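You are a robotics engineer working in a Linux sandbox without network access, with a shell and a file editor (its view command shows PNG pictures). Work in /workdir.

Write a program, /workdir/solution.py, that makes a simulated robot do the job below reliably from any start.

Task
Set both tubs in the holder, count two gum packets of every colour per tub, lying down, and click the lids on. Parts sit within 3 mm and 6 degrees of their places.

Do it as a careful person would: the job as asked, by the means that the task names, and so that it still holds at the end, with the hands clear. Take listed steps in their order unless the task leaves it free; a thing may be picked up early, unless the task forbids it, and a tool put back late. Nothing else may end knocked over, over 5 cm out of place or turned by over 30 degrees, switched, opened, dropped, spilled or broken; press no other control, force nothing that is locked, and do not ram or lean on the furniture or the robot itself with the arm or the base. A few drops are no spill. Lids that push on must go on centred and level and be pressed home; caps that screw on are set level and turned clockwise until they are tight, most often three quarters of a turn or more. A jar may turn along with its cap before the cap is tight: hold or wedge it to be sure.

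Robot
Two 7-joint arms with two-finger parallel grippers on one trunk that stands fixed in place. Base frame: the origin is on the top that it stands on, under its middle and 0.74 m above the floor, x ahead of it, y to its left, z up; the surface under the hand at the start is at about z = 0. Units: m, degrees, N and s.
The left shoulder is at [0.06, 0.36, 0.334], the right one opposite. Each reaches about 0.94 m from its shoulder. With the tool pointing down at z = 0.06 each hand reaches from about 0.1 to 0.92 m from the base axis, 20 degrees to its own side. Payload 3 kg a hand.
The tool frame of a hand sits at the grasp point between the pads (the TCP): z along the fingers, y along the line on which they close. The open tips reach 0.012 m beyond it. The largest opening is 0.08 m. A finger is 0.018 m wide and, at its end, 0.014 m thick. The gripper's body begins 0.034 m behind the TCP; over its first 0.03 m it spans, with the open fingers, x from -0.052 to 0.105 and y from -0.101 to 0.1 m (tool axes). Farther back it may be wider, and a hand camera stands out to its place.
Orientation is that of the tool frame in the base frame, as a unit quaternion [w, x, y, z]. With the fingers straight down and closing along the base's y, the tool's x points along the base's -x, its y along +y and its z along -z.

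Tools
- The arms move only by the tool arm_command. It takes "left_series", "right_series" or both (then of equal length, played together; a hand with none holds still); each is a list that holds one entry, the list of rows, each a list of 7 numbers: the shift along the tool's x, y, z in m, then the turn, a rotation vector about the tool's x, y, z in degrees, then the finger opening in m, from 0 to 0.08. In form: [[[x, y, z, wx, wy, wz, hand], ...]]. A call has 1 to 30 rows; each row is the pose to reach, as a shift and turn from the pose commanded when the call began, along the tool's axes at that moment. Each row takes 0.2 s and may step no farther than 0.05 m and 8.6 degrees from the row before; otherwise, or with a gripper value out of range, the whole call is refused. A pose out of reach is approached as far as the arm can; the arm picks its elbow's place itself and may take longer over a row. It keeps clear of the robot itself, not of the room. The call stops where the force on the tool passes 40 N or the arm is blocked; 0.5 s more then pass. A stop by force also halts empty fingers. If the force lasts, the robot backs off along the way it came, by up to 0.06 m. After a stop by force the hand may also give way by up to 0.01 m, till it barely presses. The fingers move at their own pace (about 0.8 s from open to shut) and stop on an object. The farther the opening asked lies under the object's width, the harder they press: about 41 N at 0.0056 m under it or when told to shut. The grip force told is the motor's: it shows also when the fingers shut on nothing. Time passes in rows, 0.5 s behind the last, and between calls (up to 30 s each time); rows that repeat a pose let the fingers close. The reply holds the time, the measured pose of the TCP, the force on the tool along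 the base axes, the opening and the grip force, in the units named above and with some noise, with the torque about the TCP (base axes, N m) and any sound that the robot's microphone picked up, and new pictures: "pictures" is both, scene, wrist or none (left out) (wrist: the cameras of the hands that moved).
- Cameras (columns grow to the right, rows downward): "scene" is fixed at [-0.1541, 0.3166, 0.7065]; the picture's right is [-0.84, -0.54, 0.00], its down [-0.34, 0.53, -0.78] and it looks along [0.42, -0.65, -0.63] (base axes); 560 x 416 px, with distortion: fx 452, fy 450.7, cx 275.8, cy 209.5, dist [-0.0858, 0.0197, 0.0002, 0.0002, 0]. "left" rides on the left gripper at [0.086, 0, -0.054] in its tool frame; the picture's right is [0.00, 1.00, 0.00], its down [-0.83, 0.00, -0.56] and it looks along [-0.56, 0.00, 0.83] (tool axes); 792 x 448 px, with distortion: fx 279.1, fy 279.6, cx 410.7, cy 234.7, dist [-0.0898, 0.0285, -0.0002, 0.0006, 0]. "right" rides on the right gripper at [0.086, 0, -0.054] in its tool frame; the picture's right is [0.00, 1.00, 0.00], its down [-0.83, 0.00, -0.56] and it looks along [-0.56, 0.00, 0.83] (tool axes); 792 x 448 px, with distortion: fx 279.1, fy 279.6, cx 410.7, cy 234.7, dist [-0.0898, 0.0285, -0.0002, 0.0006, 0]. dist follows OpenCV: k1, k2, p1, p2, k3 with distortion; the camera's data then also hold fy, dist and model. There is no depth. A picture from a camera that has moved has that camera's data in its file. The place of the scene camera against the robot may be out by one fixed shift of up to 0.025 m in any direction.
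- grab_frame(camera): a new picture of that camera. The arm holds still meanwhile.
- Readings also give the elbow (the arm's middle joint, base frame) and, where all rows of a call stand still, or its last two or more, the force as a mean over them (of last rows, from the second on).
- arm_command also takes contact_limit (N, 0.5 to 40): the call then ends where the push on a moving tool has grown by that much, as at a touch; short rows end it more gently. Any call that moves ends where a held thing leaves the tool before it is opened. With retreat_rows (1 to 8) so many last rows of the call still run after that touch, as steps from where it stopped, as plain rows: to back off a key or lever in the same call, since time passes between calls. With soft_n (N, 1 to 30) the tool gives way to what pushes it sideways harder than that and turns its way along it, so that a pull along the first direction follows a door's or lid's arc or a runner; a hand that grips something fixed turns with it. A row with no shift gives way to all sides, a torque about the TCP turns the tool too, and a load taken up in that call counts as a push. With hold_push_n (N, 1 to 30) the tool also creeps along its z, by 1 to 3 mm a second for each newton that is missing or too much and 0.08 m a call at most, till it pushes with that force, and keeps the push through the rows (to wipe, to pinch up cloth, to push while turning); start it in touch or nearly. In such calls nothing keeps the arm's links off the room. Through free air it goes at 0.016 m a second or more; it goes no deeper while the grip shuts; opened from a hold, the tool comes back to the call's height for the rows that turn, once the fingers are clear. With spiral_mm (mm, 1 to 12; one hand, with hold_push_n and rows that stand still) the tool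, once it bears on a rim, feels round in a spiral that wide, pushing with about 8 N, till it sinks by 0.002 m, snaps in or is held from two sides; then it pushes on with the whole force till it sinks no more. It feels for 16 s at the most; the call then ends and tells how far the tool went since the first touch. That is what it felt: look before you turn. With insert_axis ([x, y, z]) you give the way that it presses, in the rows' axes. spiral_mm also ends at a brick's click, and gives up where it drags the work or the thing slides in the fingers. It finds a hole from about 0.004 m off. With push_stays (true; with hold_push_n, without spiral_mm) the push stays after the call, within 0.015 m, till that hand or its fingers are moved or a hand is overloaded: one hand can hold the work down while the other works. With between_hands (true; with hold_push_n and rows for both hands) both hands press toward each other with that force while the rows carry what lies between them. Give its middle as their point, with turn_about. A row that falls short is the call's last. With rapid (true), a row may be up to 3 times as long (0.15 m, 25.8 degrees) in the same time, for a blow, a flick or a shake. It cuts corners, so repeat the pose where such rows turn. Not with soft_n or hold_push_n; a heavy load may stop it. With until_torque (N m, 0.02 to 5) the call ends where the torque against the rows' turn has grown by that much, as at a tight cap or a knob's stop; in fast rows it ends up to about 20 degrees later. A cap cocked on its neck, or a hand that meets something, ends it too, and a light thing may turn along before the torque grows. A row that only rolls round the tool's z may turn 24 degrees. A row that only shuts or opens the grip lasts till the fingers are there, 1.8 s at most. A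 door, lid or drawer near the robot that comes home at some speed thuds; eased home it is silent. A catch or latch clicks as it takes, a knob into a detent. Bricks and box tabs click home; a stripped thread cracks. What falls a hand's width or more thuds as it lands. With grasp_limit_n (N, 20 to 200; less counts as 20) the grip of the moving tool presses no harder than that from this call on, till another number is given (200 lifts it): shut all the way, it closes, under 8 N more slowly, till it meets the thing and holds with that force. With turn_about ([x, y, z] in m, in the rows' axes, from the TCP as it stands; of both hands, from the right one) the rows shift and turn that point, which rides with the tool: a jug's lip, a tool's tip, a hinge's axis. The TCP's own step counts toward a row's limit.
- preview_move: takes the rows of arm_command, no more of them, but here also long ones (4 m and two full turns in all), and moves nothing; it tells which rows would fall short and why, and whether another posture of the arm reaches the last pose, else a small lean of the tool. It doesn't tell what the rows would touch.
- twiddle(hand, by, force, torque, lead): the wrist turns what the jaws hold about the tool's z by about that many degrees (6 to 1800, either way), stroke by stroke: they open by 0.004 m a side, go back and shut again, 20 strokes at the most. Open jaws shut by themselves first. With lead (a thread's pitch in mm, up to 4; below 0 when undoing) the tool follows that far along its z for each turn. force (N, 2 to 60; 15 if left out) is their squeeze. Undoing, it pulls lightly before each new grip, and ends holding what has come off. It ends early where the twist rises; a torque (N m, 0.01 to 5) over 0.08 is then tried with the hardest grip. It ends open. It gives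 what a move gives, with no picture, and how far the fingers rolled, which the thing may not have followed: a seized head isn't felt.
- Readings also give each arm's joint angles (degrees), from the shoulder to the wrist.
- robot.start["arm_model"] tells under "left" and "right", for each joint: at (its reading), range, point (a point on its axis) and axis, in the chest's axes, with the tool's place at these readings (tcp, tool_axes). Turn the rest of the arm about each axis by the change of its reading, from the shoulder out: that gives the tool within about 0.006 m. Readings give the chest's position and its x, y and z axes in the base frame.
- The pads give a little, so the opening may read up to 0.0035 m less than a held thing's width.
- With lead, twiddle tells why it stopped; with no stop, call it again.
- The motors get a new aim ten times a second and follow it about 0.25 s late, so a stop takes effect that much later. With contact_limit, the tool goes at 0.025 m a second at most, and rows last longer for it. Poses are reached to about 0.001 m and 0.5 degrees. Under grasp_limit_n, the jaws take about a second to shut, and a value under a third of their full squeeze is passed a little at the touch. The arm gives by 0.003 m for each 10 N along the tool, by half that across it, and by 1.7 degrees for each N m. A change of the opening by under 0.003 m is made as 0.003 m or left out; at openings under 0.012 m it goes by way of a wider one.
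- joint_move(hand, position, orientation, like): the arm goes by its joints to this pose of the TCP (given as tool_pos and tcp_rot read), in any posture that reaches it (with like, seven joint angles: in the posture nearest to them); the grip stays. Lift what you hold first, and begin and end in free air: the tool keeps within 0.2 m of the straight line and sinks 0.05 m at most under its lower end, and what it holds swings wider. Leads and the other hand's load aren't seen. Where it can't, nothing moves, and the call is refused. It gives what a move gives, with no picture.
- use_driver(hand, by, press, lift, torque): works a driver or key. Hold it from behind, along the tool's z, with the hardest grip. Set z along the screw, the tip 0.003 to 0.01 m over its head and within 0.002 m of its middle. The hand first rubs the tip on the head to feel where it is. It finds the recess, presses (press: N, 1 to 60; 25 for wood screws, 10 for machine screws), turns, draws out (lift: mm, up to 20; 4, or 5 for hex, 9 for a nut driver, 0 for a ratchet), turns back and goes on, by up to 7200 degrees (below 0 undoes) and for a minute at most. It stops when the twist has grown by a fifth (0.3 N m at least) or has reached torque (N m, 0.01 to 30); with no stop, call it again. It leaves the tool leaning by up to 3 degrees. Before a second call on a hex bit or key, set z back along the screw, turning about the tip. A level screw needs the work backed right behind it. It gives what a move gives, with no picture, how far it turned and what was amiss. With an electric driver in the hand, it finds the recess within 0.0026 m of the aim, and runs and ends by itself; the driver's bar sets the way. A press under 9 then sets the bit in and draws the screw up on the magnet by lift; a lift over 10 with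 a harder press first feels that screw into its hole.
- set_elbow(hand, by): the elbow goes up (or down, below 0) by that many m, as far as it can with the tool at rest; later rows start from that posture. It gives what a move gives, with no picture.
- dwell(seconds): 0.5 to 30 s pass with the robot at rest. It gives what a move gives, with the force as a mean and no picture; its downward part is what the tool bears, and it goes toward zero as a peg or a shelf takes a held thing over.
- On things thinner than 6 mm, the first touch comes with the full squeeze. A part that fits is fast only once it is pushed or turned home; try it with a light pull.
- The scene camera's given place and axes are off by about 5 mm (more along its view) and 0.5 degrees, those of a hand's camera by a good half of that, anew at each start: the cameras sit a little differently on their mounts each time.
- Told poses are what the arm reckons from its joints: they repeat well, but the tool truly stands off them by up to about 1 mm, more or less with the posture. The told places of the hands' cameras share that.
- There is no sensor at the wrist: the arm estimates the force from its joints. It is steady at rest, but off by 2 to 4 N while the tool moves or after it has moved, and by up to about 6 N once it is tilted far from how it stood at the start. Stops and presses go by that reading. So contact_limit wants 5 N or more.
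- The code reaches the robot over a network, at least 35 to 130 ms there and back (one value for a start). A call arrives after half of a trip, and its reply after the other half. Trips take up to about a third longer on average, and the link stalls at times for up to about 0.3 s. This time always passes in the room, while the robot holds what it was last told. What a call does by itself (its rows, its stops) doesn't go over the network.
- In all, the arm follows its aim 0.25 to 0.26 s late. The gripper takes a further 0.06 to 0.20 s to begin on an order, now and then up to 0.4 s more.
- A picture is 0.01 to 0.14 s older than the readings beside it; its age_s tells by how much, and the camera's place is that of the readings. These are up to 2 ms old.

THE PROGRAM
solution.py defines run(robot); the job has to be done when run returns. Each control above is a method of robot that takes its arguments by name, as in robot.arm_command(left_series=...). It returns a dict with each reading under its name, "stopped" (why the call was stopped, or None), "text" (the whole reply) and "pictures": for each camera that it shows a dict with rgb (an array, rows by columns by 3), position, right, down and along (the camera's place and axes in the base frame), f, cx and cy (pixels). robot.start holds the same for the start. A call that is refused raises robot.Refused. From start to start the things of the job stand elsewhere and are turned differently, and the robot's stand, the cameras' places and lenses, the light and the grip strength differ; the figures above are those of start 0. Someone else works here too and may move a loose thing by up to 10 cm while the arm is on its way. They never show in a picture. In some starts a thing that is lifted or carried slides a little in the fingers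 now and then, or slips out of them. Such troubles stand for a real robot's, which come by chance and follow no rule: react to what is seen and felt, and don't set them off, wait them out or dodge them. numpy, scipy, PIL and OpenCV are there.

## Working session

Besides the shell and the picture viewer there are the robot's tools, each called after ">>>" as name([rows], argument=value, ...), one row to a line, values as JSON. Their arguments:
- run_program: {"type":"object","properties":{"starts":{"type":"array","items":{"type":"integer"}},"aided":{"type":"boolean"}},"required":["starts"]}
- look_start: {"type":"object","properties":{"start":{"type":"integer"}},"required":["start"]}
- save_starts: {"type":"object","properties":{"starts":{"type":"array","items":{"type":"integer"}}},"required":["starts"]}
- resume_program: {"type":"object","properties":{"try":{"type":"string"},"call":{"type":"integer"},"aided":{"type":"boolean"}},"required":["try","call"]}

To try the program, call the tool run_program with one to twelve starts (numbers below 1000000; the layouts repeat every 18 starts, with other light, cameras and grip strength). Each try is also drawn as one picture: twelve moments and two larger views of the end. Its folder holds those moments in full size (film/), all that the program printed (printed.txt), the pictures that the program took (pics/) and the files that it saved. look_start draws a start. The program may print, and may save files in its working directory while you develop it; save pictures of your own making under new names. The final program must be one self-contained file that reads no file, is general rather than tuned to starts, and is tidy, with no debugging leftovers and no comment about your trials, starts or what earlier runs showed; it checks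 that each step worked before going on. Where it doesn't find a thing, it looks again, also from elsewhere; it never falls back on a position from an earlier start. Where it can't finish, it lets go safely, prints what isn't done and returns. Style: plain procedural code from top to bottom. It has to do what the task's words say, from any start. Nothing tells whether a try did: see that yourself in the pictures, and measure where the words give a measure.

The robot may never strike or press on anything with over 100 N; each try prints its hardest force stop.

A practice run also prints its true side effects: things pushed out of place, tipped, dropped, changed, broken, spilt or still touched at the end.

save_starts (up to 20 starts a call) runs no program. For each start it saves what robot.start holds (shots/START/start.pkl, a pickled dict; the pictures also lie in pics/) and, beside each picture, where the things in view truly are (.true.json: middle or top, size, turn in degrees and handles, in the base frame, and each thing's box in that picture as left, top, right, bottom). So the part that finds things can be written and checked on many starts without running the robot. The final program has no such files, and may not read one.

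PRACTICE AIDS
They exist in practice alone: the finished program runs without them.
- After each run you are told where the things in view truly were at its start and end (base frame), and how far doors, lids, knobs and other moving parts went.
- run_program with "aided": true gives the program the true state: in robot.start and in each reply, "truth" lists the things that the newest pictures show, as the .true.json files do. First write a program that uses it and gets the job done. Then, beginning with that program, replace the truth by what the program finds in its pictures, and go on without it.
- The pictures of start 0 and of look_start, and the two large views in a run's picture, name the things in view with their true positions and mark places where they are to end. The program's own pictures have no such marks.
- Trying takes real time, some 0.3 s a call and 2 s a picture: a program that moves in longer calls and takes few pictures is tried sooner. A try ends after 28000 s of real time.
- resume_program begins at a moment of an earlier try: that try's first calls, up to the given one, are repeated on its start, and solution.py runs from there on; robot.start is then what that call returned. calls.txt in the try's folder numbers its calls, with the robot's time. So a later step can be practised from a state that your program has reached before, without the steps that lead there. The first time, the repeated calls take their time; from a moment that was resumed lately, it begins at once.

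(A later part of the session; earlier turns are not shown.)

>>> run_program(starts=[0,1,2,3,4,5,6,7,8])

```text
start 0: the program ran to its end; ended at 18 s after 12 calls; force stops 0; side effects: none; picture: runs/004_start0/film.png
truly, at the start (base frame, m): clear gum tub middle [0.068, -0.132, 0.033], turned -137.0 degrees; thick gum packet middle [0.167, -0.552, 0.019], turned 23.0 degrees; thick gum packet middle [0.185, -0.594, 0.019], turned 23.0 degrees; thick gum packet middle [0.313, -0.121, 0.019], turned -1.0 degrees; thick gum packet middle [0.392, -0.03, 0.019], turned -1.0 degrees; thick gum packet middle [0.391, -0.076, 0.019], turned -1.0 degrees; thick gum packet middle [0.391, -0.122, 0.019], turned -1.0 degrees; thick gum packet middle [0.315, 0.017, 0.019], turned -1.0 degrees; thick gum packet middle [0.314, -0.029, 0.019], turned -1.0 degrees; clear gum tub middle [0.418, -0.436, 0.033], turned 5.0 degrees; thick gum packet middle [0.222, -0.679, 0.019], turned 23.0 degrees; thick gum packet middle [0.294, -0.648, 0.019], turned 23.0 degrees; thick gum packet middle [0.239, -0.521, 0.019], turned 23.0 degrees; thick gum packet middle [0.257, -0.563, 0.019], turned 23.0 degrees; thick gum packet middle [0.204, -0.637, 0.019], turned 23.0 degrees; thick gum packet middle [0.275, -0.606, 0.019], turned 23.0 degrees
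truly, at the end (base frame, m): clear gum tub middle [0.068, -0.132, 0.033], turned -137.0 degrees; thick gum packet middle [0.167, -0.552, 0.019], turned 23.0 degrees; thick gum packet middle [0.185, -0.594, 0.019], turned 23.0 degrees; thick gum packet middle [0.313, -0.121, 0.019], turned -1.0 degrees; thick gum packet middle [0.392, -0.03, 0.019], turned -1.0 degrees; thick gum packet middle [0.391, -0.076, 0.019], turned -1.0 degrees; thick gum packet middle [0.391, -0.122, 0.019], turned -1.0 degrees; thick gum packet middle [0.315, 0.017, 0.019], turned -1.0 degrees; thick gum packet middle [0.314, -0.029, 0.019], turned -1.0 degrees; clear gum tub middle [0.418, -0.436, 0.033], turned 5.0 degrees; thick gum packet middle [0.222, -0.679, 0.019], turned 23.0 degrees; thick gum packet middle [0.294, -0.648, 0.019], turned 23.0 degrees; thick gum packet middle [0.239, -0.521, 0.019], turned 23.0 degrees; thick gum packet middle [0.257, -0.563, 0.019], turned 23.0 degrees; thick gum packet middle [0.204, -0.637, 0.019], turned 23.0 degrees; thick gum packet middle [0.275, -0.606, 0.019], turned 23.0 degrees
left n 3 t 1.2 real 0.54 err [ 0.   1.  -0.4] [ 0.    0.   -0.11] None [37.7, 2.7, 5.1, 102.3, -0.2, 75.1, 43.0] [-1.0, -0.9, -1.0]
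right n 4 t 2.6 real 0.68 err [-0.1  0.2  0.7] [-0.11  0.    0.  ] None [-89.3, -25.3, 0.4, 131.5, 0.2, 73.8, -89.0] [-1.5, -0.9, 0.1]
left n 12 t 5.7 real 1.79 err [-0.2 -0.7  0.2] [-0.04  0.15 -0.23] None [20.0, -33.9, -22.1, 130.1, -11.0, 104.0, 2.9] [0.9, -0.3, -1.9]
right n 19 t 10.3 real 2.13 err [-0.3  0.1 -0.6] [-0.16 -0.1  -0.2 ] None [-73.8, -79.5, 51.9, 113.4, 51.7, 139.3, -24.7] [-1.5, -1.6, -0.1]
right n 8 t 12.5 real 1.24 err [ 1.   0.  -0.9] [0.27 0.26 0.18] None [-87.2, -65.3, 49.9, 127.8, 26.9, 115.9, -55.4] [-1.1, 0.8, -0.1]
left n 7 t 14.7 real 1.0 err [ 0.8  0.2 -0.1] [ 0.04 -0.1   0.22] None [31.3, -21.5, -1.2, 123.3, 10.5, 97.2, 30.1] [0.5, 0.4, -1.4]
right n 7 t 17.5 real 1.31 err [0.7 1.  0. ] [-0.11 -0.1   0.02] None [-121.1, -36.7, 63.6, 114.2, 12.5, 94.0, -65.8] [-3.4, -1.0, 1.2]

start 1: the program ran to its end; ended at 13 s after 12 calls; force stops 0; side effects: none; picture: runs/004_start1/film.png
truly, at the start (base frame, m): clear gum tub middle [0.426, 0.146, 0.033], turned -165.0 degrees; thick gum packet middle [0.256, -0.291, 0.019], turned 36.0 degrees; thick gum packet middle [0.283, -0.328, 0.019], turned 36.0 degrees; thick gum packet middle [0.226, 0.19, 0.019], turned 2.0 degrees; thick gum packet middle [0.3, 0.285, 0.019], turned 2.0 degrees; thick gum packet middle [0.302, 0.239, 0.019], turned 2.0 degrees; thick gum packet middle [0.304, 0.193, 0.019], turned 2.0 degrees; thick gum packet middle [0.221, 0.328, 0.019], turned 2.0 degrees; thick gum packet middle [0.222, 0.282, 0.019], turned 2.0 degrees; clear gum tub middle [0.495, -0.058, 0.033], turned -81.0 degrees; thick gum packet middle [0.338, -0.402, 0.019], turned 36.0 degrees; thick gum packet middle [0.401, -0.356, 0.019], turned 36.0 degrees;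 thick gum packet middle [0.319, -0.245, 0.019], turned 36.0 degrees; thick gum packet middle [0.346, -0.282, 0.019], turned 36.0 degrees; thick gum packet middle [0.311, -0.365, 0.019], turned 36.0 degrees; thick gum packet middle [0.373, -0.319, 0.019], turned 36.0 degrees
truly, at the end (base frame, m): clear gum tub middle [0.426, 0.146, 0.033], turned -165.0 degrees; thick gum packet middle [0.256, -0.291, 0.019], turned 36.0 degrees; thick gum packet middle [0.283, -0.328, 0.019], turned 36.0 degrees; thick gum packet middle [0.226, 0.19, 0.019], turned 2.0 degrees; thick gum packet middle [0.3, 0.285, 0.019], turned 2.0 degrees; thick gum packet middle [0.302, 0.239, 0.019], turned 2.0 degrees; thick gum packet middle [0.304, 0.193, 0.019], turned 2.0 degrees; thick gum packet middle [0.221, 0.328, 0.019], turned 2.0 degrees; thick gum packet middle [0.222, 0.282, 0.019], turned 2.0 degrees; clear gum tub middle [0.495, -0.058, 0.033], turned -81.0 degrees; thick gum packet middle [0.338, -0.402, 0.019], turned 36.0 degrees; thick gum packet middle [0.401, -0.356, 0.019], turned 36.0 degrees; thick gum packet middle [0.319, -0.245, 0.019], turned 36.0 degrees; thick gum packet middle [0.346, -0.282, 0.019], turned 36.0 degrees; thick gum packet middle [0.311, -0.365, 0.019], turned 36.0 degrees; thick gum packet middle [0.373, -0.319, 0.019], turned 36.0 degrees
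left n 3 t 1.2 real 0.6 err [-0.3 -0.1 -0.1] [ 0.   -0.11 -0.  ] None [-18.6, -26.6, -1.1, 132.6, -0.5, 73.9, -19.3] [-0.1, -0.5, -0.7]
right n 4 t 2.6 real 0.69 err [-0.9 -0.8  0.2] [-0.   -0.   -0.11] None [26.8, 3.2, 4.7, 101.6, -0.4, 75.3, 31.4] [-0.5, 0.7, -1.9]
left n 4 t 4.0 real 0.53 err [0.  0.5 0. ] [ 0.22 -0.21 -0.04] None [-16.0, -31.3, 5.6, 130.8, -1.7, 101.8, -11.7] [0.8, 0.3, -1.8]
right n 6 t 5.9 real 1.02 err [ 0.5  0.5 -0.1] [ 0.11 -0.44 -0.02] None [27.0, -19.9, 4.5, 121.8, 12.6, 96.6, 30.4] [0.2, -0.7, -1.2]
right n 8 t 8.2 real 1.05 err [-0.5 -0.6  0.4] [-0.02  0.49 -0.11] None [15.2, -32.7, -16.4, 130.4, -7.9, 103.8, 2.7] [-0.3, 0.3, -0.9]
left n 7 t 10.2 real 1.33 err [-0.9  0.3 -0.3] [0.25 0.15 0.07] None [-5.9, -25.3, 29.5, 122.6, 19.3, 100.9, 19.1] [1.1, -0.7, -3.3]
right n 7 t 12.5 real 1.05 err [-0.6  0.2 -0.2] [ 0.32  0.15 -0.18] None [9.4, -16.3, -43.7, 113.1, -22.3, 98.2, -30.5] [-1.2, -0.8, -1.6]

start 2: the program ran to its end; ended at 14 s after 12 calls; force stops 0; side effects: none; picture: runs/004_start2/film.png
truly, at the start (base frame, m): clear gum tub middle [0.524, 0.272, 0.033], turned 173.0 degrees; thick gum packet middle [0.33, -0.244, 0.019], turned -36.0 degrees; thick gum packet middle [0.303, -0.282, 0.019], turned -36.0 degrees; thick gum packet middle [0.239, 0.216, 0.019], turned -11.0 degrees; thick gum packet middle [0.334, 0.291, 0.019], turned -11.0 degrees; thick gum packet middle [0.325, 0.245, 0.019], turned -11.0 degrees; thick gum packet middle [0.316, 0.2, 0.019], turned -11.0 degrees; thick gum packet middle [0.266, 0.351, 0.019], turned -11.0 degrees; thick gum packet middle [0.257, 0.306, 0.019], turned -11.0 degrees; clear gum tub middle [0.428, -0.064, 0.033], turned 151.0 degrees; thick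 gum packet middle [0.25, -0.357, 0.019], turned -36.0 degrees; thick gum packet middle [0.314, -0.402, 0.019], turned -36.0 degrees; thick gum packet middle [0.394, -0.29, 0.019], turned -36.0 degrees; thick gum packet middle [0.367, -0.327, 0.019], turned -36.0 degrees; thick gum packet middle [0.277, -0.319, 0.019], turned -36.0 degrees; thick gum packet middle [0.34, -0.365, 0.019], turned -36.0 degrees
truly, at the end (base frame, m): clear gum tub middle [0.524, 0.272, 0.033], turned 173.0 degrees; thick gum packet middle [0.33, -0.244, 0.019], turned -36.0 degrees; thick gum packet middle [0.303, -0.282, 0.019], turned -36.0 degrees; thick gum packet middle [0.239, 0.216, 0.019], turned -11.0 degrees; thick gum packet middle [0.334, 0.291, 0.019], turned -11.0 degrees; thick gum packet middle [0.325, 0.245, 0.019], turned -11.0 degrees; thick gum packet middle [0.316, 0.2, 0.019], turned -11.0 degrees; thick gum packet middle [0.266, 0.351, 0.019], turned -11.0 degrees; thick gum packet middle [0.257, 0.306, 0.019], turned -11.0 degrees; clear gum tub middle [0.428, -0.064, 0.033], turned 151.0 degrees; thick gum packet middle [0.25, -0.357, 0.019], turned -36.0 degrees; thick gum packet middle [0.314, -0.402, 0.019], turned -36.0 degrees; thick gum packet middle [0.394, -0.29, 0.019], turned -36.0 degrees; thick gum packet middle [0.367, -0.327, 0.019], turned -36.0 degrees; thick gum packet middle [0.277, -0.319, 0.019], turned -36.0 degrees; thick gum packet middle [0.34, -0.365, 0.019], turned -36.0 degrees
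left n 5 t 1.6 real 0.83 err [ 0.2 -0.5 -0.4] [0. 0. 0.] None [-6.8, -37.7, 3.0, 140.9, 2.0, 76.7, -4.7] [-0.2, 0.9, -1.8]
right n 5 t 3.2 real 1.02 err [-0.3  0.   0.4] [-0.   -0.11 -0.  ] None [22.8, 27.8, 2.4, 66.7, -1.1, 85.4, 25.1] [-0.3, -0.5, -1.7]
left n 3 t 4.3 real 0.64 err [0.2 0.  1.2] [-0.13 -0.55 -0.09] None [-9.0, -31.3, 0.1, 130.7, -3.3, 101.9, -9.1] [-0.6, 1.6, -2.0]
right n 9 t 6.8 real 1.52 err [-0.8 -0.1 -0.9] [-0.32 -0.32  0.18] None [24.7, -20.0, 6.6, 121.9, 12.8, 97.0, 29.8] [0.2, -0.5, 1.7]
right n 7 t 9.1 real 1.22 err [-0.3 -0.6 -0.3] [ 0.41  0.15 -0.31] None [13.3, -32.7, -15.2, 130.7, -7.1, 103.3, 1.9] [0.6, 0.0, 0.0]
left n 8 t 11.5 real 1.15 err [ 0.1 -0.5  0.5] [0.   0.26 0.  ] None [2.5, -23.4, 22.8, 122.6, 17.2, 99.9, 21.8] [-1.4, 1.5, -0.9]
right n 7 t 13.6 real 1.21 err [ 0.2 -0.8  0.8] [0.27 0.01 0.18] None [5.7, -15.2, -40.6, 112.9, -21.4, 97.8, -31.8] [1.6, -0.2, 0.8]

start 3: the program ran to its end; ended at 13 s after 12 calls; force stops 0; side effects: none; picture: runs/004_start3/film.png
truly, at the start (base frame, m): clear gum tub middle [0.062, 0.151, 0.033], turned -113.0 degrees; thick gum packet middle [0.396, -0.075, 0.019], turned 2.0 degrees; thick gum packet middle [0.398, -0.121, 0.019], turned 2.0 degrees; thick gum packet middle [0.308, 0.259, 0.019], turned -2.0 degrees; thick gum packet middle [0.388, 0.349, 0.019], turned -2.0 degrees; thick gum packet middle [0.387, 0.303, 0.019], turned -2.0 degrees; thick gum packet middle [0.386, 0.257, 0.019], turned -2.0 degrees; thick gum packet middle [0.312, 0.397, 0.019], turned -2.0 degrees; thick gum packet middle [0.31, 0.351, 0.019], turned -2.0 degrees; clear gum tub middle [0.204, -0.35, 0.033], turned -12.0 degrees; thick gum packet middle [0.401,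 -0.213, 0.019], turned 2.0 degrees; thick gum packet middle [0.479, -0.21, 0.019], turned 2.0 degrees; thick gum packet middle [0.474, -0.072, 0.019], turned 2.0 degrees; thick gum packet middle [0.476, -0.118, 0.019], turned 2.0 degrees; thick gum packet middle [0.399, -0.167, 0.019], turned 2.0 degrees; thick gum packet middle [0.477, -0.164, 0.019], turned 2.0 degrees
truly, at the end (base frame, m): clear gum tub middle [0.062, 0.151, 0.033], turned -113.0 degrees; thick gum packet middle [0.396, -0.075, 0.019], turned 2.0 degrees; thick gum packet middle [0.398, -0.121, 0.019], turned 2.0 degrees; thick gum packet middle [0.308, 0.259, 0.019], turned -2.0 degrees; thick gum packet middle [0.388, 0.349, 0.019], turned -2.0 degrees; thick gum packet middle [0.387, 0.303, 0.019], turned -2.0 degrees; thick gum packet middle [0.386, 0.257, 0.019], turned -2.0 degrees; thick gum packet middle [0.312, 0.397, 0.019], turned -2.0 degrees; thick gum packet middle [0.31, 0.351, 0.019], turned -2.0 degrees; clear gum tub middle [0.204, -0.35, 0.033], turned -12.0 degrees; thick gum packet middle [0.401, -0.213, 0.019], turned 2.0 degrees; thick gum packet middle [0.479, -0.21, 0.019], turned 2.0 degrees; thick gum packet middle [0.474, -0.072, 0.019], turned 2.0 degrees; thick gum packet middle [0.476, -0.118, 0.019], turned 2.0 degrees; thick gum packet middle [0.399, -0.167, 0.019], turned 2.0 degrees; thick gum packet middle [0.477, -0.164, 0.019], turned 2.0 degrees
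left n 4 t 1.4 real 0.69 err [-0.6  0.1  0.1] [ 0.   -0.11  0.  ] None [-0.6, -46.9, -10.5, 145.9, -7.7, 80.5, -6.6] [-2.2, -1.6, -0.9]
right n 4 t 2.7 real 0.64 err [-0.1  0.   0. ] [ 0.   -0.11  0.  ] None [0.5, 13.4, -0.6, 88.0, 0.1, 78.5, -0.1] [0.4, 0.0, 1.2]
left n 3 t 3.9 real 0.61 err [0.4 0.  0.4] [ 0.11 -0.1  -0.02] None [1.0, -31.3, -7.6, 130.4, -6.0, 102.4, -5.0] [0.0, -1.2, 0.6]
right n 11 t 6.7 real 1.53 err [-0.9  0.1  0.7] [-0.11 -0.21  0.02] None [15.3, -20.5, 14.4, 121.5, 15.1, 97.9, 27.5] [0.4, 2.0, 0.7]
right n 8 t 8.9 real 0.97 err [-0.3 -0.8 -0.6] [ 0.22  0.01 -0.04] None [3.6, -31.8, -7.7, 130.9, -4.7, 102.6, -2.3] [0.5, 2.6, -0.5]
left n 8 t 11.1 real 1.09 err [-0.1 -0.9  0.2] [ 0.22  0.01 -0.04] None [12.0, -22.2, 15.1, 122.8, 14.8, 98.9, 24.8] [-1.4, -2.1, 1.1]
right n 7 t 13.3 real 1.15 err [ 0.1 -0.1 -1. ] [ 0.11  0.15 -0.02] None [-6.5, -13.2, -30.1, 113.5, -19.1, 96.4, -33.9] [1.8, 2.0, 0.3]

start 4: the program ran to its end; ended at 13 s after 12 calls; force stops 0; side effects: none; picture: runs/004_start4/film.png
truly, at the start (base frame, m): clear gum tub middle [0.588, 0.257, 0.033], turned 28.0 degrees; thick gum packet middle [0.294, -0.197, 0.019], turned -13.0 degrees; thick gum packet middle [0.283, -0.242, 0.019], turned -13.0 degrees; thick gum packet middle [0.184, 0.182, 0.019], turned -29.0 degrees; thick gum packet middle [0.297, 0.225, 0.019], turned -29.0 degrees; thick gum packet middle [0.274, 0.185, 0.019], turned -29.0 degrees; thick gum packet middle [0.252, 0.145, 0.019], turned -29.0 degrees; thick gum packet middle [0.251, 0.303, 0.019], turned -29.0 degrees; thick gum packet middle [0.228, 0.263, 0.019], turned -29.0 degrees; clear gum tub middle [0.416, 0.022, 0.033], turned -107.0 degrees; thick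 gum packet middle [0.262, -0.332, 0.019], turned -13.0 degrees; thick gum packet middle [0.338, -0.349, 0.019], turned -13.0 degrees; thick gum packet middle [0.369, -0.215, 0.019], turned -13.0 degrees; thick gum packet middle [0.359, -0.26, 0.019], turned -13.0 degrees; thick gum packet middle [0.273, -0.287, 0.019], turned -13.0 degrees; thick gum packet middle [0.349, -0.305, 0.019], turned -13.0 degrees
truly, at the end (base frame, m): clear gum tub middle [0.588, 0.257, 0.033], turned 28.0 degrees; thick gum packet middle [0.294, -0.197, 0.019], turned -13.0 degrees; thick gum packet middle [0.283, -0.242, 0.019], turned -13.0 degrees; thick gum packet middle [0.184, 0.182, 0.019], turned -29.0 degrees; thick gum packet middle [0.297, 0.225, 0.019], turned -29.0 degrees; thick gum packet middle [0.274, 0.185, 0.019], turned -29.0 degrees; thick gum packet middle [0.252, 0.145, 0.019], turned -29.0 degrees; thick gum packet middle [0.251, 0.303, 0.019], turned -29.0 degrees; thick gum packet middle [0.228, 0.263, 0.019], turned -29.0 degrees; clear gum tub middle [0.416, 0.022, 0.033], turned -107.0 degrees; thick gum packet middle [0.262, -0.332, 0.019], turned -13.0 degrees; thick gum packet middle [0.338, -0.349, 0.019], turned -13.0 degrees; thick gum packet middle [0.369, -0.215, 0.019], turned -13.0 degrees; thick gum packet middle [0.359, -0.26, 0.019], turned -13.0 degrees; thick gum packet middle [0.273, -0.287, 0.019], turned -13.0 degrees; thick gum packet middle [0.349, -0.305, 0.019], turned -13.0 degrees
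left n 4 t 1.5 real 0.76 err [-0.4 -0.4  0.2] [ 0.    0.   -0.11] None [-15.6, -22.3, 1.3, 128.9, 0.5, 73.4, -14.6] [-1.2, 0.0, 0.5]
right n 4 t 2.9 real 0.76 err [-0.1 -0.7  0.3] [ 0.    0.   -0.11] None [53.1, -2.3, -22.5, 108.0, -0.9, 74.0, 31.0] [2.0, 1.2, -0.1]
left n 4 t 4.2 real 0.93 err [-0.3  0.2 -0.4] [ 0.27 -0.44  0.18] None [-14.4, -31.5, 4.3, 131.1, -2.0, 101.5, -10.9] [0.0, -1.1, -1.2]
right n 5 t 5.9 real 0.95 err [ 0.3 -0.1  0.2] [ 0.22 -0.21 -0.04] None [56.2, -21.4, -20.4, 122.1, 6.2, 95.3, 38.0] [3.0, 1.4, -0.7]
right n 7 t 8.1 real 1.26 err [0.1 0.1 0.9] [0.   0.26 0.  ] None [43.0, -40.9, -35.9, 129.6, -16.4, 107.2, 16.8] [3.4, 1.3, 0.5]
left n 8 t 10.3 real 1.09 err [-1.9 -0.2  0.6] [ 0.05  0.15 -0.36] None [-4.1, -25.0, 28.1, 122.6, 18.9, 100.9, 19.4] [0.2, -1.8, -0.8]
right n 8 t 12.7 real 1.37 err [0.4 0.4 1.1] [0.   0.01 0.  ] None [43.5, -37.1, -63.6, 110.8, -38.1, 109.5, -14.3] [1.7, 1.7, 0.5]

start 5: the program ran to its end; ended at 15 s after 12 calls; force stops 0; side effects: none; picture: runs/004_start5/film.png
truly, at the start (base frame, m): clear gum tub middle [0.362, 0.022, 0.033], turned -7.0 degrees; thick gum packet middle [0.208, -0.215, 0.019], turned -10.0 degrees; thick gum packet middle [0.2, -0.261, 0.019], turned -10.0 degrees; thick gum packet middle [0.254, 0.156, 0.019], turned 1.0 degrees; thick gum packet middle [0.331, 0.249, 0.019], turned 1.0 degrees; thick gum packet middle [0.331, 0.203, 0.019], turned 1.0 degrees; thick gum packet middle [0.332, 0.157, 0.019], turned 1.0 degrees; thick gum packet middle [0.252, 0.294, 0.019], turned 1.0 degrees; thick gum packet middle [0.253, 0.248, 0.019], turned 1.0 degrees; clear gum tub middle [0.473, -0.271, 0.033], turned -84.0 degrees; thick gum packet middle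 [0.184, -0.351, 0.019], turned -10.0 degrees; thick gum packet middle [0.261, -0.365, 0.019], turned -10.0 degrees; thick gum packet middle [0.285, -0.229, 0.019], turned -10.0 degrees; thick gum packet middle [0.277, -0.274, 0.019], turned -10.0 degrees; thick gum packet middle [0.192, -0.306, 0.019], turned -10.0 degrees; thick gum packet middle [0.269, -0.319, 0.019], turned -10.0 degrees
truly, at the end (base frame, m): clear gum tub middle [0.362, 0.022, 0.033], turned -7.0 degrees; thick gum packet middle [0.208, -0.215, 0.019], turned -10.0 degrees; thick gum packet middle [0.2, -0.261, 0.019], turned -10.0 degrees; thick gum packet middle [0.254, 0.156, 0.019], turned 1.0 degrees; thick gum packet middle [0.331, 0.249, 0.019], turned 1.0 degrees; thick gum packet middle [0.331, 0.203, 0.019], turned 1.0 degrees; thick gum packet middle [0.332, 0.157, 0.019], turned 1.0 degrees; thick gum packet middle [0.252, 0.294, 0.019], turned 1.0 degrees; thick gum packet middle [0.253, 0.248, 0.019], turned 1.0 degrees; clear gum tub middle [0.473, -0.271, 0.033], turned -84.0 degrees; thick gum packet middle [0.184, -0.351, 0.019], turned -10.0 degrees; thick gum packet middle [0.261, -0.365, 0.019], turned -10.0 degrees; thick gum packet middle [0.285, -0.229, 0.019], turned -10.0 degrees; thick gum packet middle [0.277, -0.274, 0.019], turned -10.0 degrees; thick gum packet middle [0.192, -0.306, 0.019], turned -10.0 degrees; thick gum packet middle [0.269, -0.319, 0.019], turned -10.0 degrees
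left n 4 t 1.4 real 0.87 err [-0.3 -0.3 -0.6] [0. 0. 0.] None [-1.3, -6.6, 0.1, 113.2, 0.0, 73.3, -1.2] [1.4, 0.3, -1.0]
right n 5 t 2.9 real 1.03 err [-0.1  0.1  0.2] [0. 0. 0.] None [1.5, -8.8, -1.4, 115.5, -0.2, 73.1, 0.2] [0.1, 1.0, -1.8]
left n 6 t 4.7 real 1.0 err [ 0.2  0.3 -0.3] [-0.16 -0.32 -0.2 ] None [-4.4, -31.2, -3.5, 130.7, -4.5, 102.0, -7.4] [2.5, -0.5, 0.6]
right n 9 t 7.2 real 1.3 err [0.1 0.  0.1] [-0.13 -0.1  -0.09] None [14.3, -20.5, 15.1, 121.4, 15.3, 98.0, 27.4] [-0.5, -1.2, 0.9]
right n 8 t 10.2 real 1.55 err [ 1.2  0.7 -0.9] [-0.16 -0.1  -0.2 ] None [2.9, -31.6, -6.8, 130.9, -4.5, 102.4, -2.1] [-0.3, 1.6, 0.9]
left n 8 t 12.6 real 1.27 err [ 1.1 -0.7  0.4] [ 0.07  0.01 -0.25] None [6.9, -22.7, 19.3, 122.6, 16.0, 99.2, 23.0] [1.1, 0.1, -0.1]
right n 8 t 14.8 real 0.95 err [ 0.8 -0.1 -0.7] [0.67 0.01 0.45] None [-7.2, -13.0, -29.6, 113.4, -18.6, 96.5, -34.8] [-0.1, 0.2, -0.9]

start 6: the program ran to its end; ended at 19 s after 12 calls; force stops 0; side effects: none; picture: runs/004_start6/film.png
truly, at the start (base frame, m): clear gum tub middle [0.441, -0.207, 0.033], turned -133.0 degrees; thick gum packet middle [0.162, -0.574, 0.019], turned 37.0 degrees; thick gum packet middle [0.189, -0.611, 0.019], turned 37.0 degrees; thick gum packet middle [0.143, -0.211, 0.019], turned -25.0 degrees; thick gum packet middle [0.252, -0.161, 0.019], turned -25.0 degrees; thick gum packet middle [0.233, -0.202, 0.019], turned -25.0 degrees; thick gum packet middle [0.213, -0.244, 0.019], turned -25.0 degrees; thick gum packet middle [0.201, -0.086, 0.019], turned -25.0 degrees; thick gum packet middle [0.182, -0.127, 0.019], turned -25.0 degrees; clear gum tub middle [0.417, -0.377, 0.033], turned -3.0 degrees; thick gum packet middle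 [0.244, -0.685, 0.019], turned 37.0 degrees; thick gum packet middle [0.307, -0.638, 0.019], turned 37.0 degrees; thick gum packet middle [0.224, -0.528, 0.019], turned 37.0 degrees; thick gum packet middle [0.252, -0.565, 0.019], turned 37.0 degrees; thick gum packet middle [0.217, -0.648, 0.019], turned 37.0 degrees; thick gum packet middle [0.279, -0.602, 0.019], turned 37.0 degrees
truly, at the end (base frame, m): clear gum tub middle [0.441, -0.207, 0.033], turned -133.0 degrees; thick gum packet middle [0.162, -0.574, 0.019], turned 37.0 degrees; thick gum packet middle [0.189, -0.611, 0.019], turned 37.0 degrees; thick gum packet middle [0.143, -0.211, 0.019], turned -25.0 degrees; thick gum packet middle [0.252, -0.161, 0.019], turned -25.0 degrees; thick gum packet middle [0.233, -0.202, 0.019], turned -25.0 degrees; thick gum packet middle [0.213, -0.244, 0.019], turned -25.0 degrees; thick gum packet middle [0.201, -0.086, 0.019], turned -25.0 degrees; thick gum packet middle [0.182, -0.127, 0.019], turned -25.0 degrees; clear gum tub middle [0.417, -0.377, 0.033], turned -3.0 degrees; thick gum packet middle [0.244, -0.685, 0.019], turned 37.0 degrees; thick gum packet middle [0.307, -0.638, 0.019], turned 37.0 degrees; thick gum packet middle [0.224, -0.528, 0.019], turned 37.0 degrees; thick gum packet middle [0.252, -0.565, 0.019], turned 37.0 degrees; thick gum packet middle [0.217, -0.648, 0.019], turned 37.0 degrees; thick gum packet middle [0.279, -0.602, 0.019], turned 37.0 degrees
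left n 3 t 1.2 real 1.02 err [-0.3  0.3  0.8] [-0.11 -0.11 -0.  ] None [31.1, 23.0, 5.3, 74.1, -2.1, 82.9, 36.3] [-0.9, -0.6, -0.1]
right n 5 t 2.8 real 0.93 err [-0.7  0.   0. ] [ 0.   -0.11 -0.  ] None [-89.1, -25.2, 0.2, 131.4, 0.1, 73.9, -88.9] [-1.5, -0.1, -0.7]
left n 13 t 6.7 real 1.91 err [ 1.3 -0.1 -0.8] [-0.04 -0.21 -0.22] None [11.3, -32.3, -15.7, 130.4, -8.7, 102.8, -0.9] [0.4, 0.2, 3.1]
right n 19 t 11.3 real 2.65 err [ 0.9 -0.9 -0.4] [-0.18  0.01 -0.32] None [-74.1, -79.5, 51.9, 113.3, 51.7, 139.4, -24.8] [-0.9, -0.2, -0.9]
right n 7 t 13.4 real 1.35 err [ 0.5  0.1 -0.8] [0.25 0.15 0.07] None [-87.3, -65.5, 49.9, 127.8, 27.0, 116.0, -55.4] [-0.3, 0.3, -0.9]
left n 7 t 16.2 real 1.52 err [ 0.   0.6 -0.3] [0.31 0.15 0.41] None [21.7, -21.5, 6.9, 123.1, 12.6, 98.1, 27.7] [0.0, 0.7, 1.4]
right n 8 t 18.5 real 1.41 err [ 0.3 -0.4 -0.1] [0.13 0.01 0.09] None [-121.6, -36.6, 64.0, 113.9, 12.5, 94.2, -66.0] [-0.5, -0.5, -1.1]

start 7: the program ran to its end; ended at 18 s after 12 calls; force stops 0; side effects: none; picture: runs/004_start7/film.png
truly, at the start (base frame, m): clear gum tub middle [0.408, -0.415, 0.033], turned 99.0 degrees; thick gum packet middle [0.231, -0.575, 0.019], turned -26.0 degrees; thick gum packet middle [0.211, -0.616, 0.019], turned -26.0 degrees; thick gum packet middle [0.263, -0.259, 0.019], turned 24.0 degrees; thick gum packet middle [0.298, -0.143, 0.019], turned 24.0 degrees; thick gum packet middle [0.316, -0.185, 0.019], turned 24.0 degrees; thick gum packet middle [0.335, -0.227, 0.019], turned 24.0 degrees; thick gum packet middle [0.208, -0.132, 0.019], turned 24.0 degrees; thick gum packet middle [0.226, -0.174, 0.019], turned 24.0 degrees; clear gum tub middle [0.45, -0.664, 0.033], turned -17.0 degrees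; thick gum packet middle [0.171, -0.699, 0.019], turned -26.0 degrees; thick gum packet middle [0.241, -0.733, 0.019], turned -26.0 degrees; thick gum packet middle [0.302, -0.609, 0.019], turned -26.0 degrees; thick gum packet middle [0.281, -0.65, 0.019], turned -26.0 degrees; thick gum packet middle [0.191, -0.657, 0.019], turned -26.0 degrees; thick gum packet middle [0.261, -0.692, 0.019], turned -26.0 degrees
truly, at the end (base frame, m): clear gum tub middle [0.408, -0.415, 0.033], turned 99.0 degrees; thick gum packet middle [0.231, -0.575, 0.019], turned -26.0 degrees; thick gum packet middle [0.211, -0.616, 0.019], turned -26.0 degrees; thick gum packet middle [0.263, -0.259, 0.019], turned 24.0 degrees; thick gum packet middle [0.298, -0.143, 0.019], turned 24.0 degrees; thick gum packet middle [0.316, -0.185, 0.019], turned 24.0 degrees; thick gum packet middle [0.335, -0.227, 0.019], turned 24.0 degrees; thick gum packet middle [0.208, -0.132, 0.019], turned 24.0 degrees; thick gum packet middle [0.226, -0.174, 0.019], turned 24.0 degrees; clear gum tub middle [0.45, -0.664, 0.033], turned -17.0 degrees; thick gum packet middle [0.171, -0.699, 0.019], turned -26.0 degrees; thick gum packet middle [0.241, -0.733, 0.019], turned -26.0 degrees; thick gum packet middle [0.302, -0.609, 0.019], turned -26.0 degrees; thick gum packet middle [0.281, -0.65, 0.019], turned -26.0 degrees; thick gum packet middle [0.191, -0.657, 0.019], turned -26.0 degrees; thick gum packet middle [0.261, -0.692, 0.019], turned -26.0 degrees
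left n 3 t 1.2 real 0.77 err [-0.4 -0.2  0.6] [ 0.   -0.11  0.  ] None [35.2, 15.0, 4.8, 85.7, -1.3, 79.2, 40.1] [0.1, 1.6, -0.3]
right n 2 t 2.2 real 0.61 err [0.6 0.3 0.5] [-0.11  0.    0.11] None [-86.2, -25.4, -2.1, 131.5, -0.9, 73.8, -87.9] [2.0, 0.1, -1.6]
left n 13 t 6.2 real 1.93 err [ 0.  -0.1 -0.4] [ 0.11 -0.1  -0.02] None [14.9, -33.1, -18.3, 130.5, -9.8, 103.3, 0.9] [-0.2, -0.8, -0.5]
right n 19 t 10.8 real 2.15 err [-1.4  0.  -0.7] [-0.4   0.01 -0.27] None [-72.7, -78.3, 52.4, 113.7, 51.1, 138.3, -23.7] [2.9, 1.0, -1.8]
right n 8 t 13.1 real 1.09 err [ 2.  -0.5 -1.3] [0.52 0.01 0.25] None [-86.2, -64.0, 49.8, 128.0, 26.7, 115.1, -54.3] [2.0, 2.9, -0.4]
left n 7 t 16.0 real 1.16 err [-0.7  0.6  0.2] [-0.25  0.15 -0.07] None [26.4, -21.6, 2.9, 123.3, 11.8, 97.7, 28.5] [1.1, 0.3, -1.6]
right n 7 t 18.2 real 1.08 err [-0.8 -0.2  0.5] [0.49 0.01 0.14] None [-120.0, -34.7, 63.3, 114.0, 11.1, 94.0, -64.8] [3.6, 2.2, -0.2]

start 8: the program ran to its end; ended at 17 s after 12 calls; force stops 0; side effects: none; picture: runs/004_start8/film.png
truly, at the start (base frame, m): clear gum tub middle [0.45, -0.51, 0.033], turned -120.0 degrees; thick gum packet middle [0.132, -0.622, 0.019], turned 36.0 degrees; thick gum packet middle [0.159, -0.659, 0.019], turned 36.0 degrees; thick gum packet middle [0.194, -0.269, 0.019], turned 21.0 degrees; thick gum packet middle [0.233, -0.155, 0.019], turned 21.0 degrees; thick gum packet middle [0.25, -0.198, 0.019], turned 21.0 degrees; thick gum packet middle [0.266, -0.241, 0.019], turned 21.0 degrees; thick gum packet middle [0.144, -0.14, 0.019], turned 21.0 degrees; thick gum packet middle [0.16, -0.183, 0.019], turned 21.0 degrees; clear gum tub middle [0.41, -0.668, 0.033], turned -77.0 degrees; thick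 gum packet middle [0.213, -0.733, 0.019], turned 36.0 degrees; thick gum packet middle [0.276, -0.687, 0.019], turned 36.0 degrees; thick gum packet middle [0.195, -0.576, 0.019], turned 36.0 degrees; thick gum packet middle [0.222, -0.613, 0.019], turned 36.0 degrees; thick gum packet middle [0.186, -0.696, 0.019], turned 36.0 degrees; thick gum packet middle [0.249, -0.65, 0.019], turned 36.0 degrees
truly, at the end (base frame, m): clear gum tub middle [0.45, -0.51, 0.033], turned -120.0 degrees; thick gum packet middle [0.132, -0.622, 0.019], turned 36.0 degrees; thick gum packet middle [0.159, -0.659, 0.019], turned 36.0 degrees; thick gum packet middle [0.194, -0.269, 0.019], turned 21.0 degrees; thick gum packet middle [0.233, -0.155, 0.019], turned 21.0 degrees; thick gum packet middle [0.25, -0.198, 0.019], turned 21.0 degrees; thick gum packet middle [0.266, -0.241, 0.019], turned 21.0 degrees; thick gum packet middle [0.144, -0.14, 0.019], turned 21.0 degrees; thick gum packet middle [0.16, -0.183, 0.019], turned 21.0 degrees; clear gum tub middle [0.41, -0.668, 0.033], turned -77.0 degrees; thick gum packet middle [0.213, -0.733, 0.019], turned 36.0 degrees; thick gum packet middle [0.276, -0.687, 0.019], turned 36.0 degrees; thick gum packet middle [0.195, -0.576, 0.019], turned 36.0 degrees; thick gum packet middle [0.222, -0.613, 0.019], turned 36.0 degrees; thick gum packet middle [0.186, -0.696, 0.019], turned 36.0 degrees; thick gum packet middle [0.249, -0.65, 0.019], turned 36.0 degrees
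left n 4 t 1.4 real 0.92 err [-1.   0.3 -0.5] [ 0.    0.   -0.11] None [31.2, 23.7, 5.0, 73.2, -2.0, 83.2, 36.0] [-0.2, -0.1, 0.5]
right n 5 t 2.9 real 0.78 err [-0.5  0.1 -0.1] [0. 0. 0.] None [-89.2, -25.3, 0.4, 131.5, 0.1, 73.6, -89.0] [-2.9, -1.2, 0.2]
left n 13 t 6.0 real 1.86 err [1.  0.1 0.7] [-0.38 -0.32 -0.16] None [11.7, -32.4, -16.1, 130.2, -8.6, 103.0, -0.9] [-2.2, -0.5, 1.0]
right n 19 t 10.6 real 2.07 err [-0.1 -0.5  0. ] [-0.04  0.15 -0.23] None [-74.0, -79.3, 52.0, 113.3, 51.6, 139.5, -24.8] [-1.2, 0.2, 1.7]
right n 7 t 12.6 real 1.27 err [ 1.7 -0.1  0. ] [ 0.4  -0.32  0.27] None [-87.3, -65.5, 49.7, 127.8, 27.3, 115.8, -55.5] [-1.8, -0.9, 1.0]
left n 8 t 15.0 real 1.29 err [ 0.5 -0.8 -1.2] [0.13 0.04 0.09] None [22.0, -21.4, 6.7, 123.1, 12.6, 97.9, 27.6] [-0.2, 0.0, 0.7]
right n 7 t 17.1 real 1.25 err [-0.2 -0.4  0. ] [0.29 0.15 0.29] None [-121.5, -36.4, 63.9, 113.9, 12.3, 94.2, -66.1] [-3.3, -0.7, -0.7]
```

```bash
cd /workdir; sed -i "s/^        print(h,'n'.*$//" solution.py; grep -c print solution.py
```

```text
0
```

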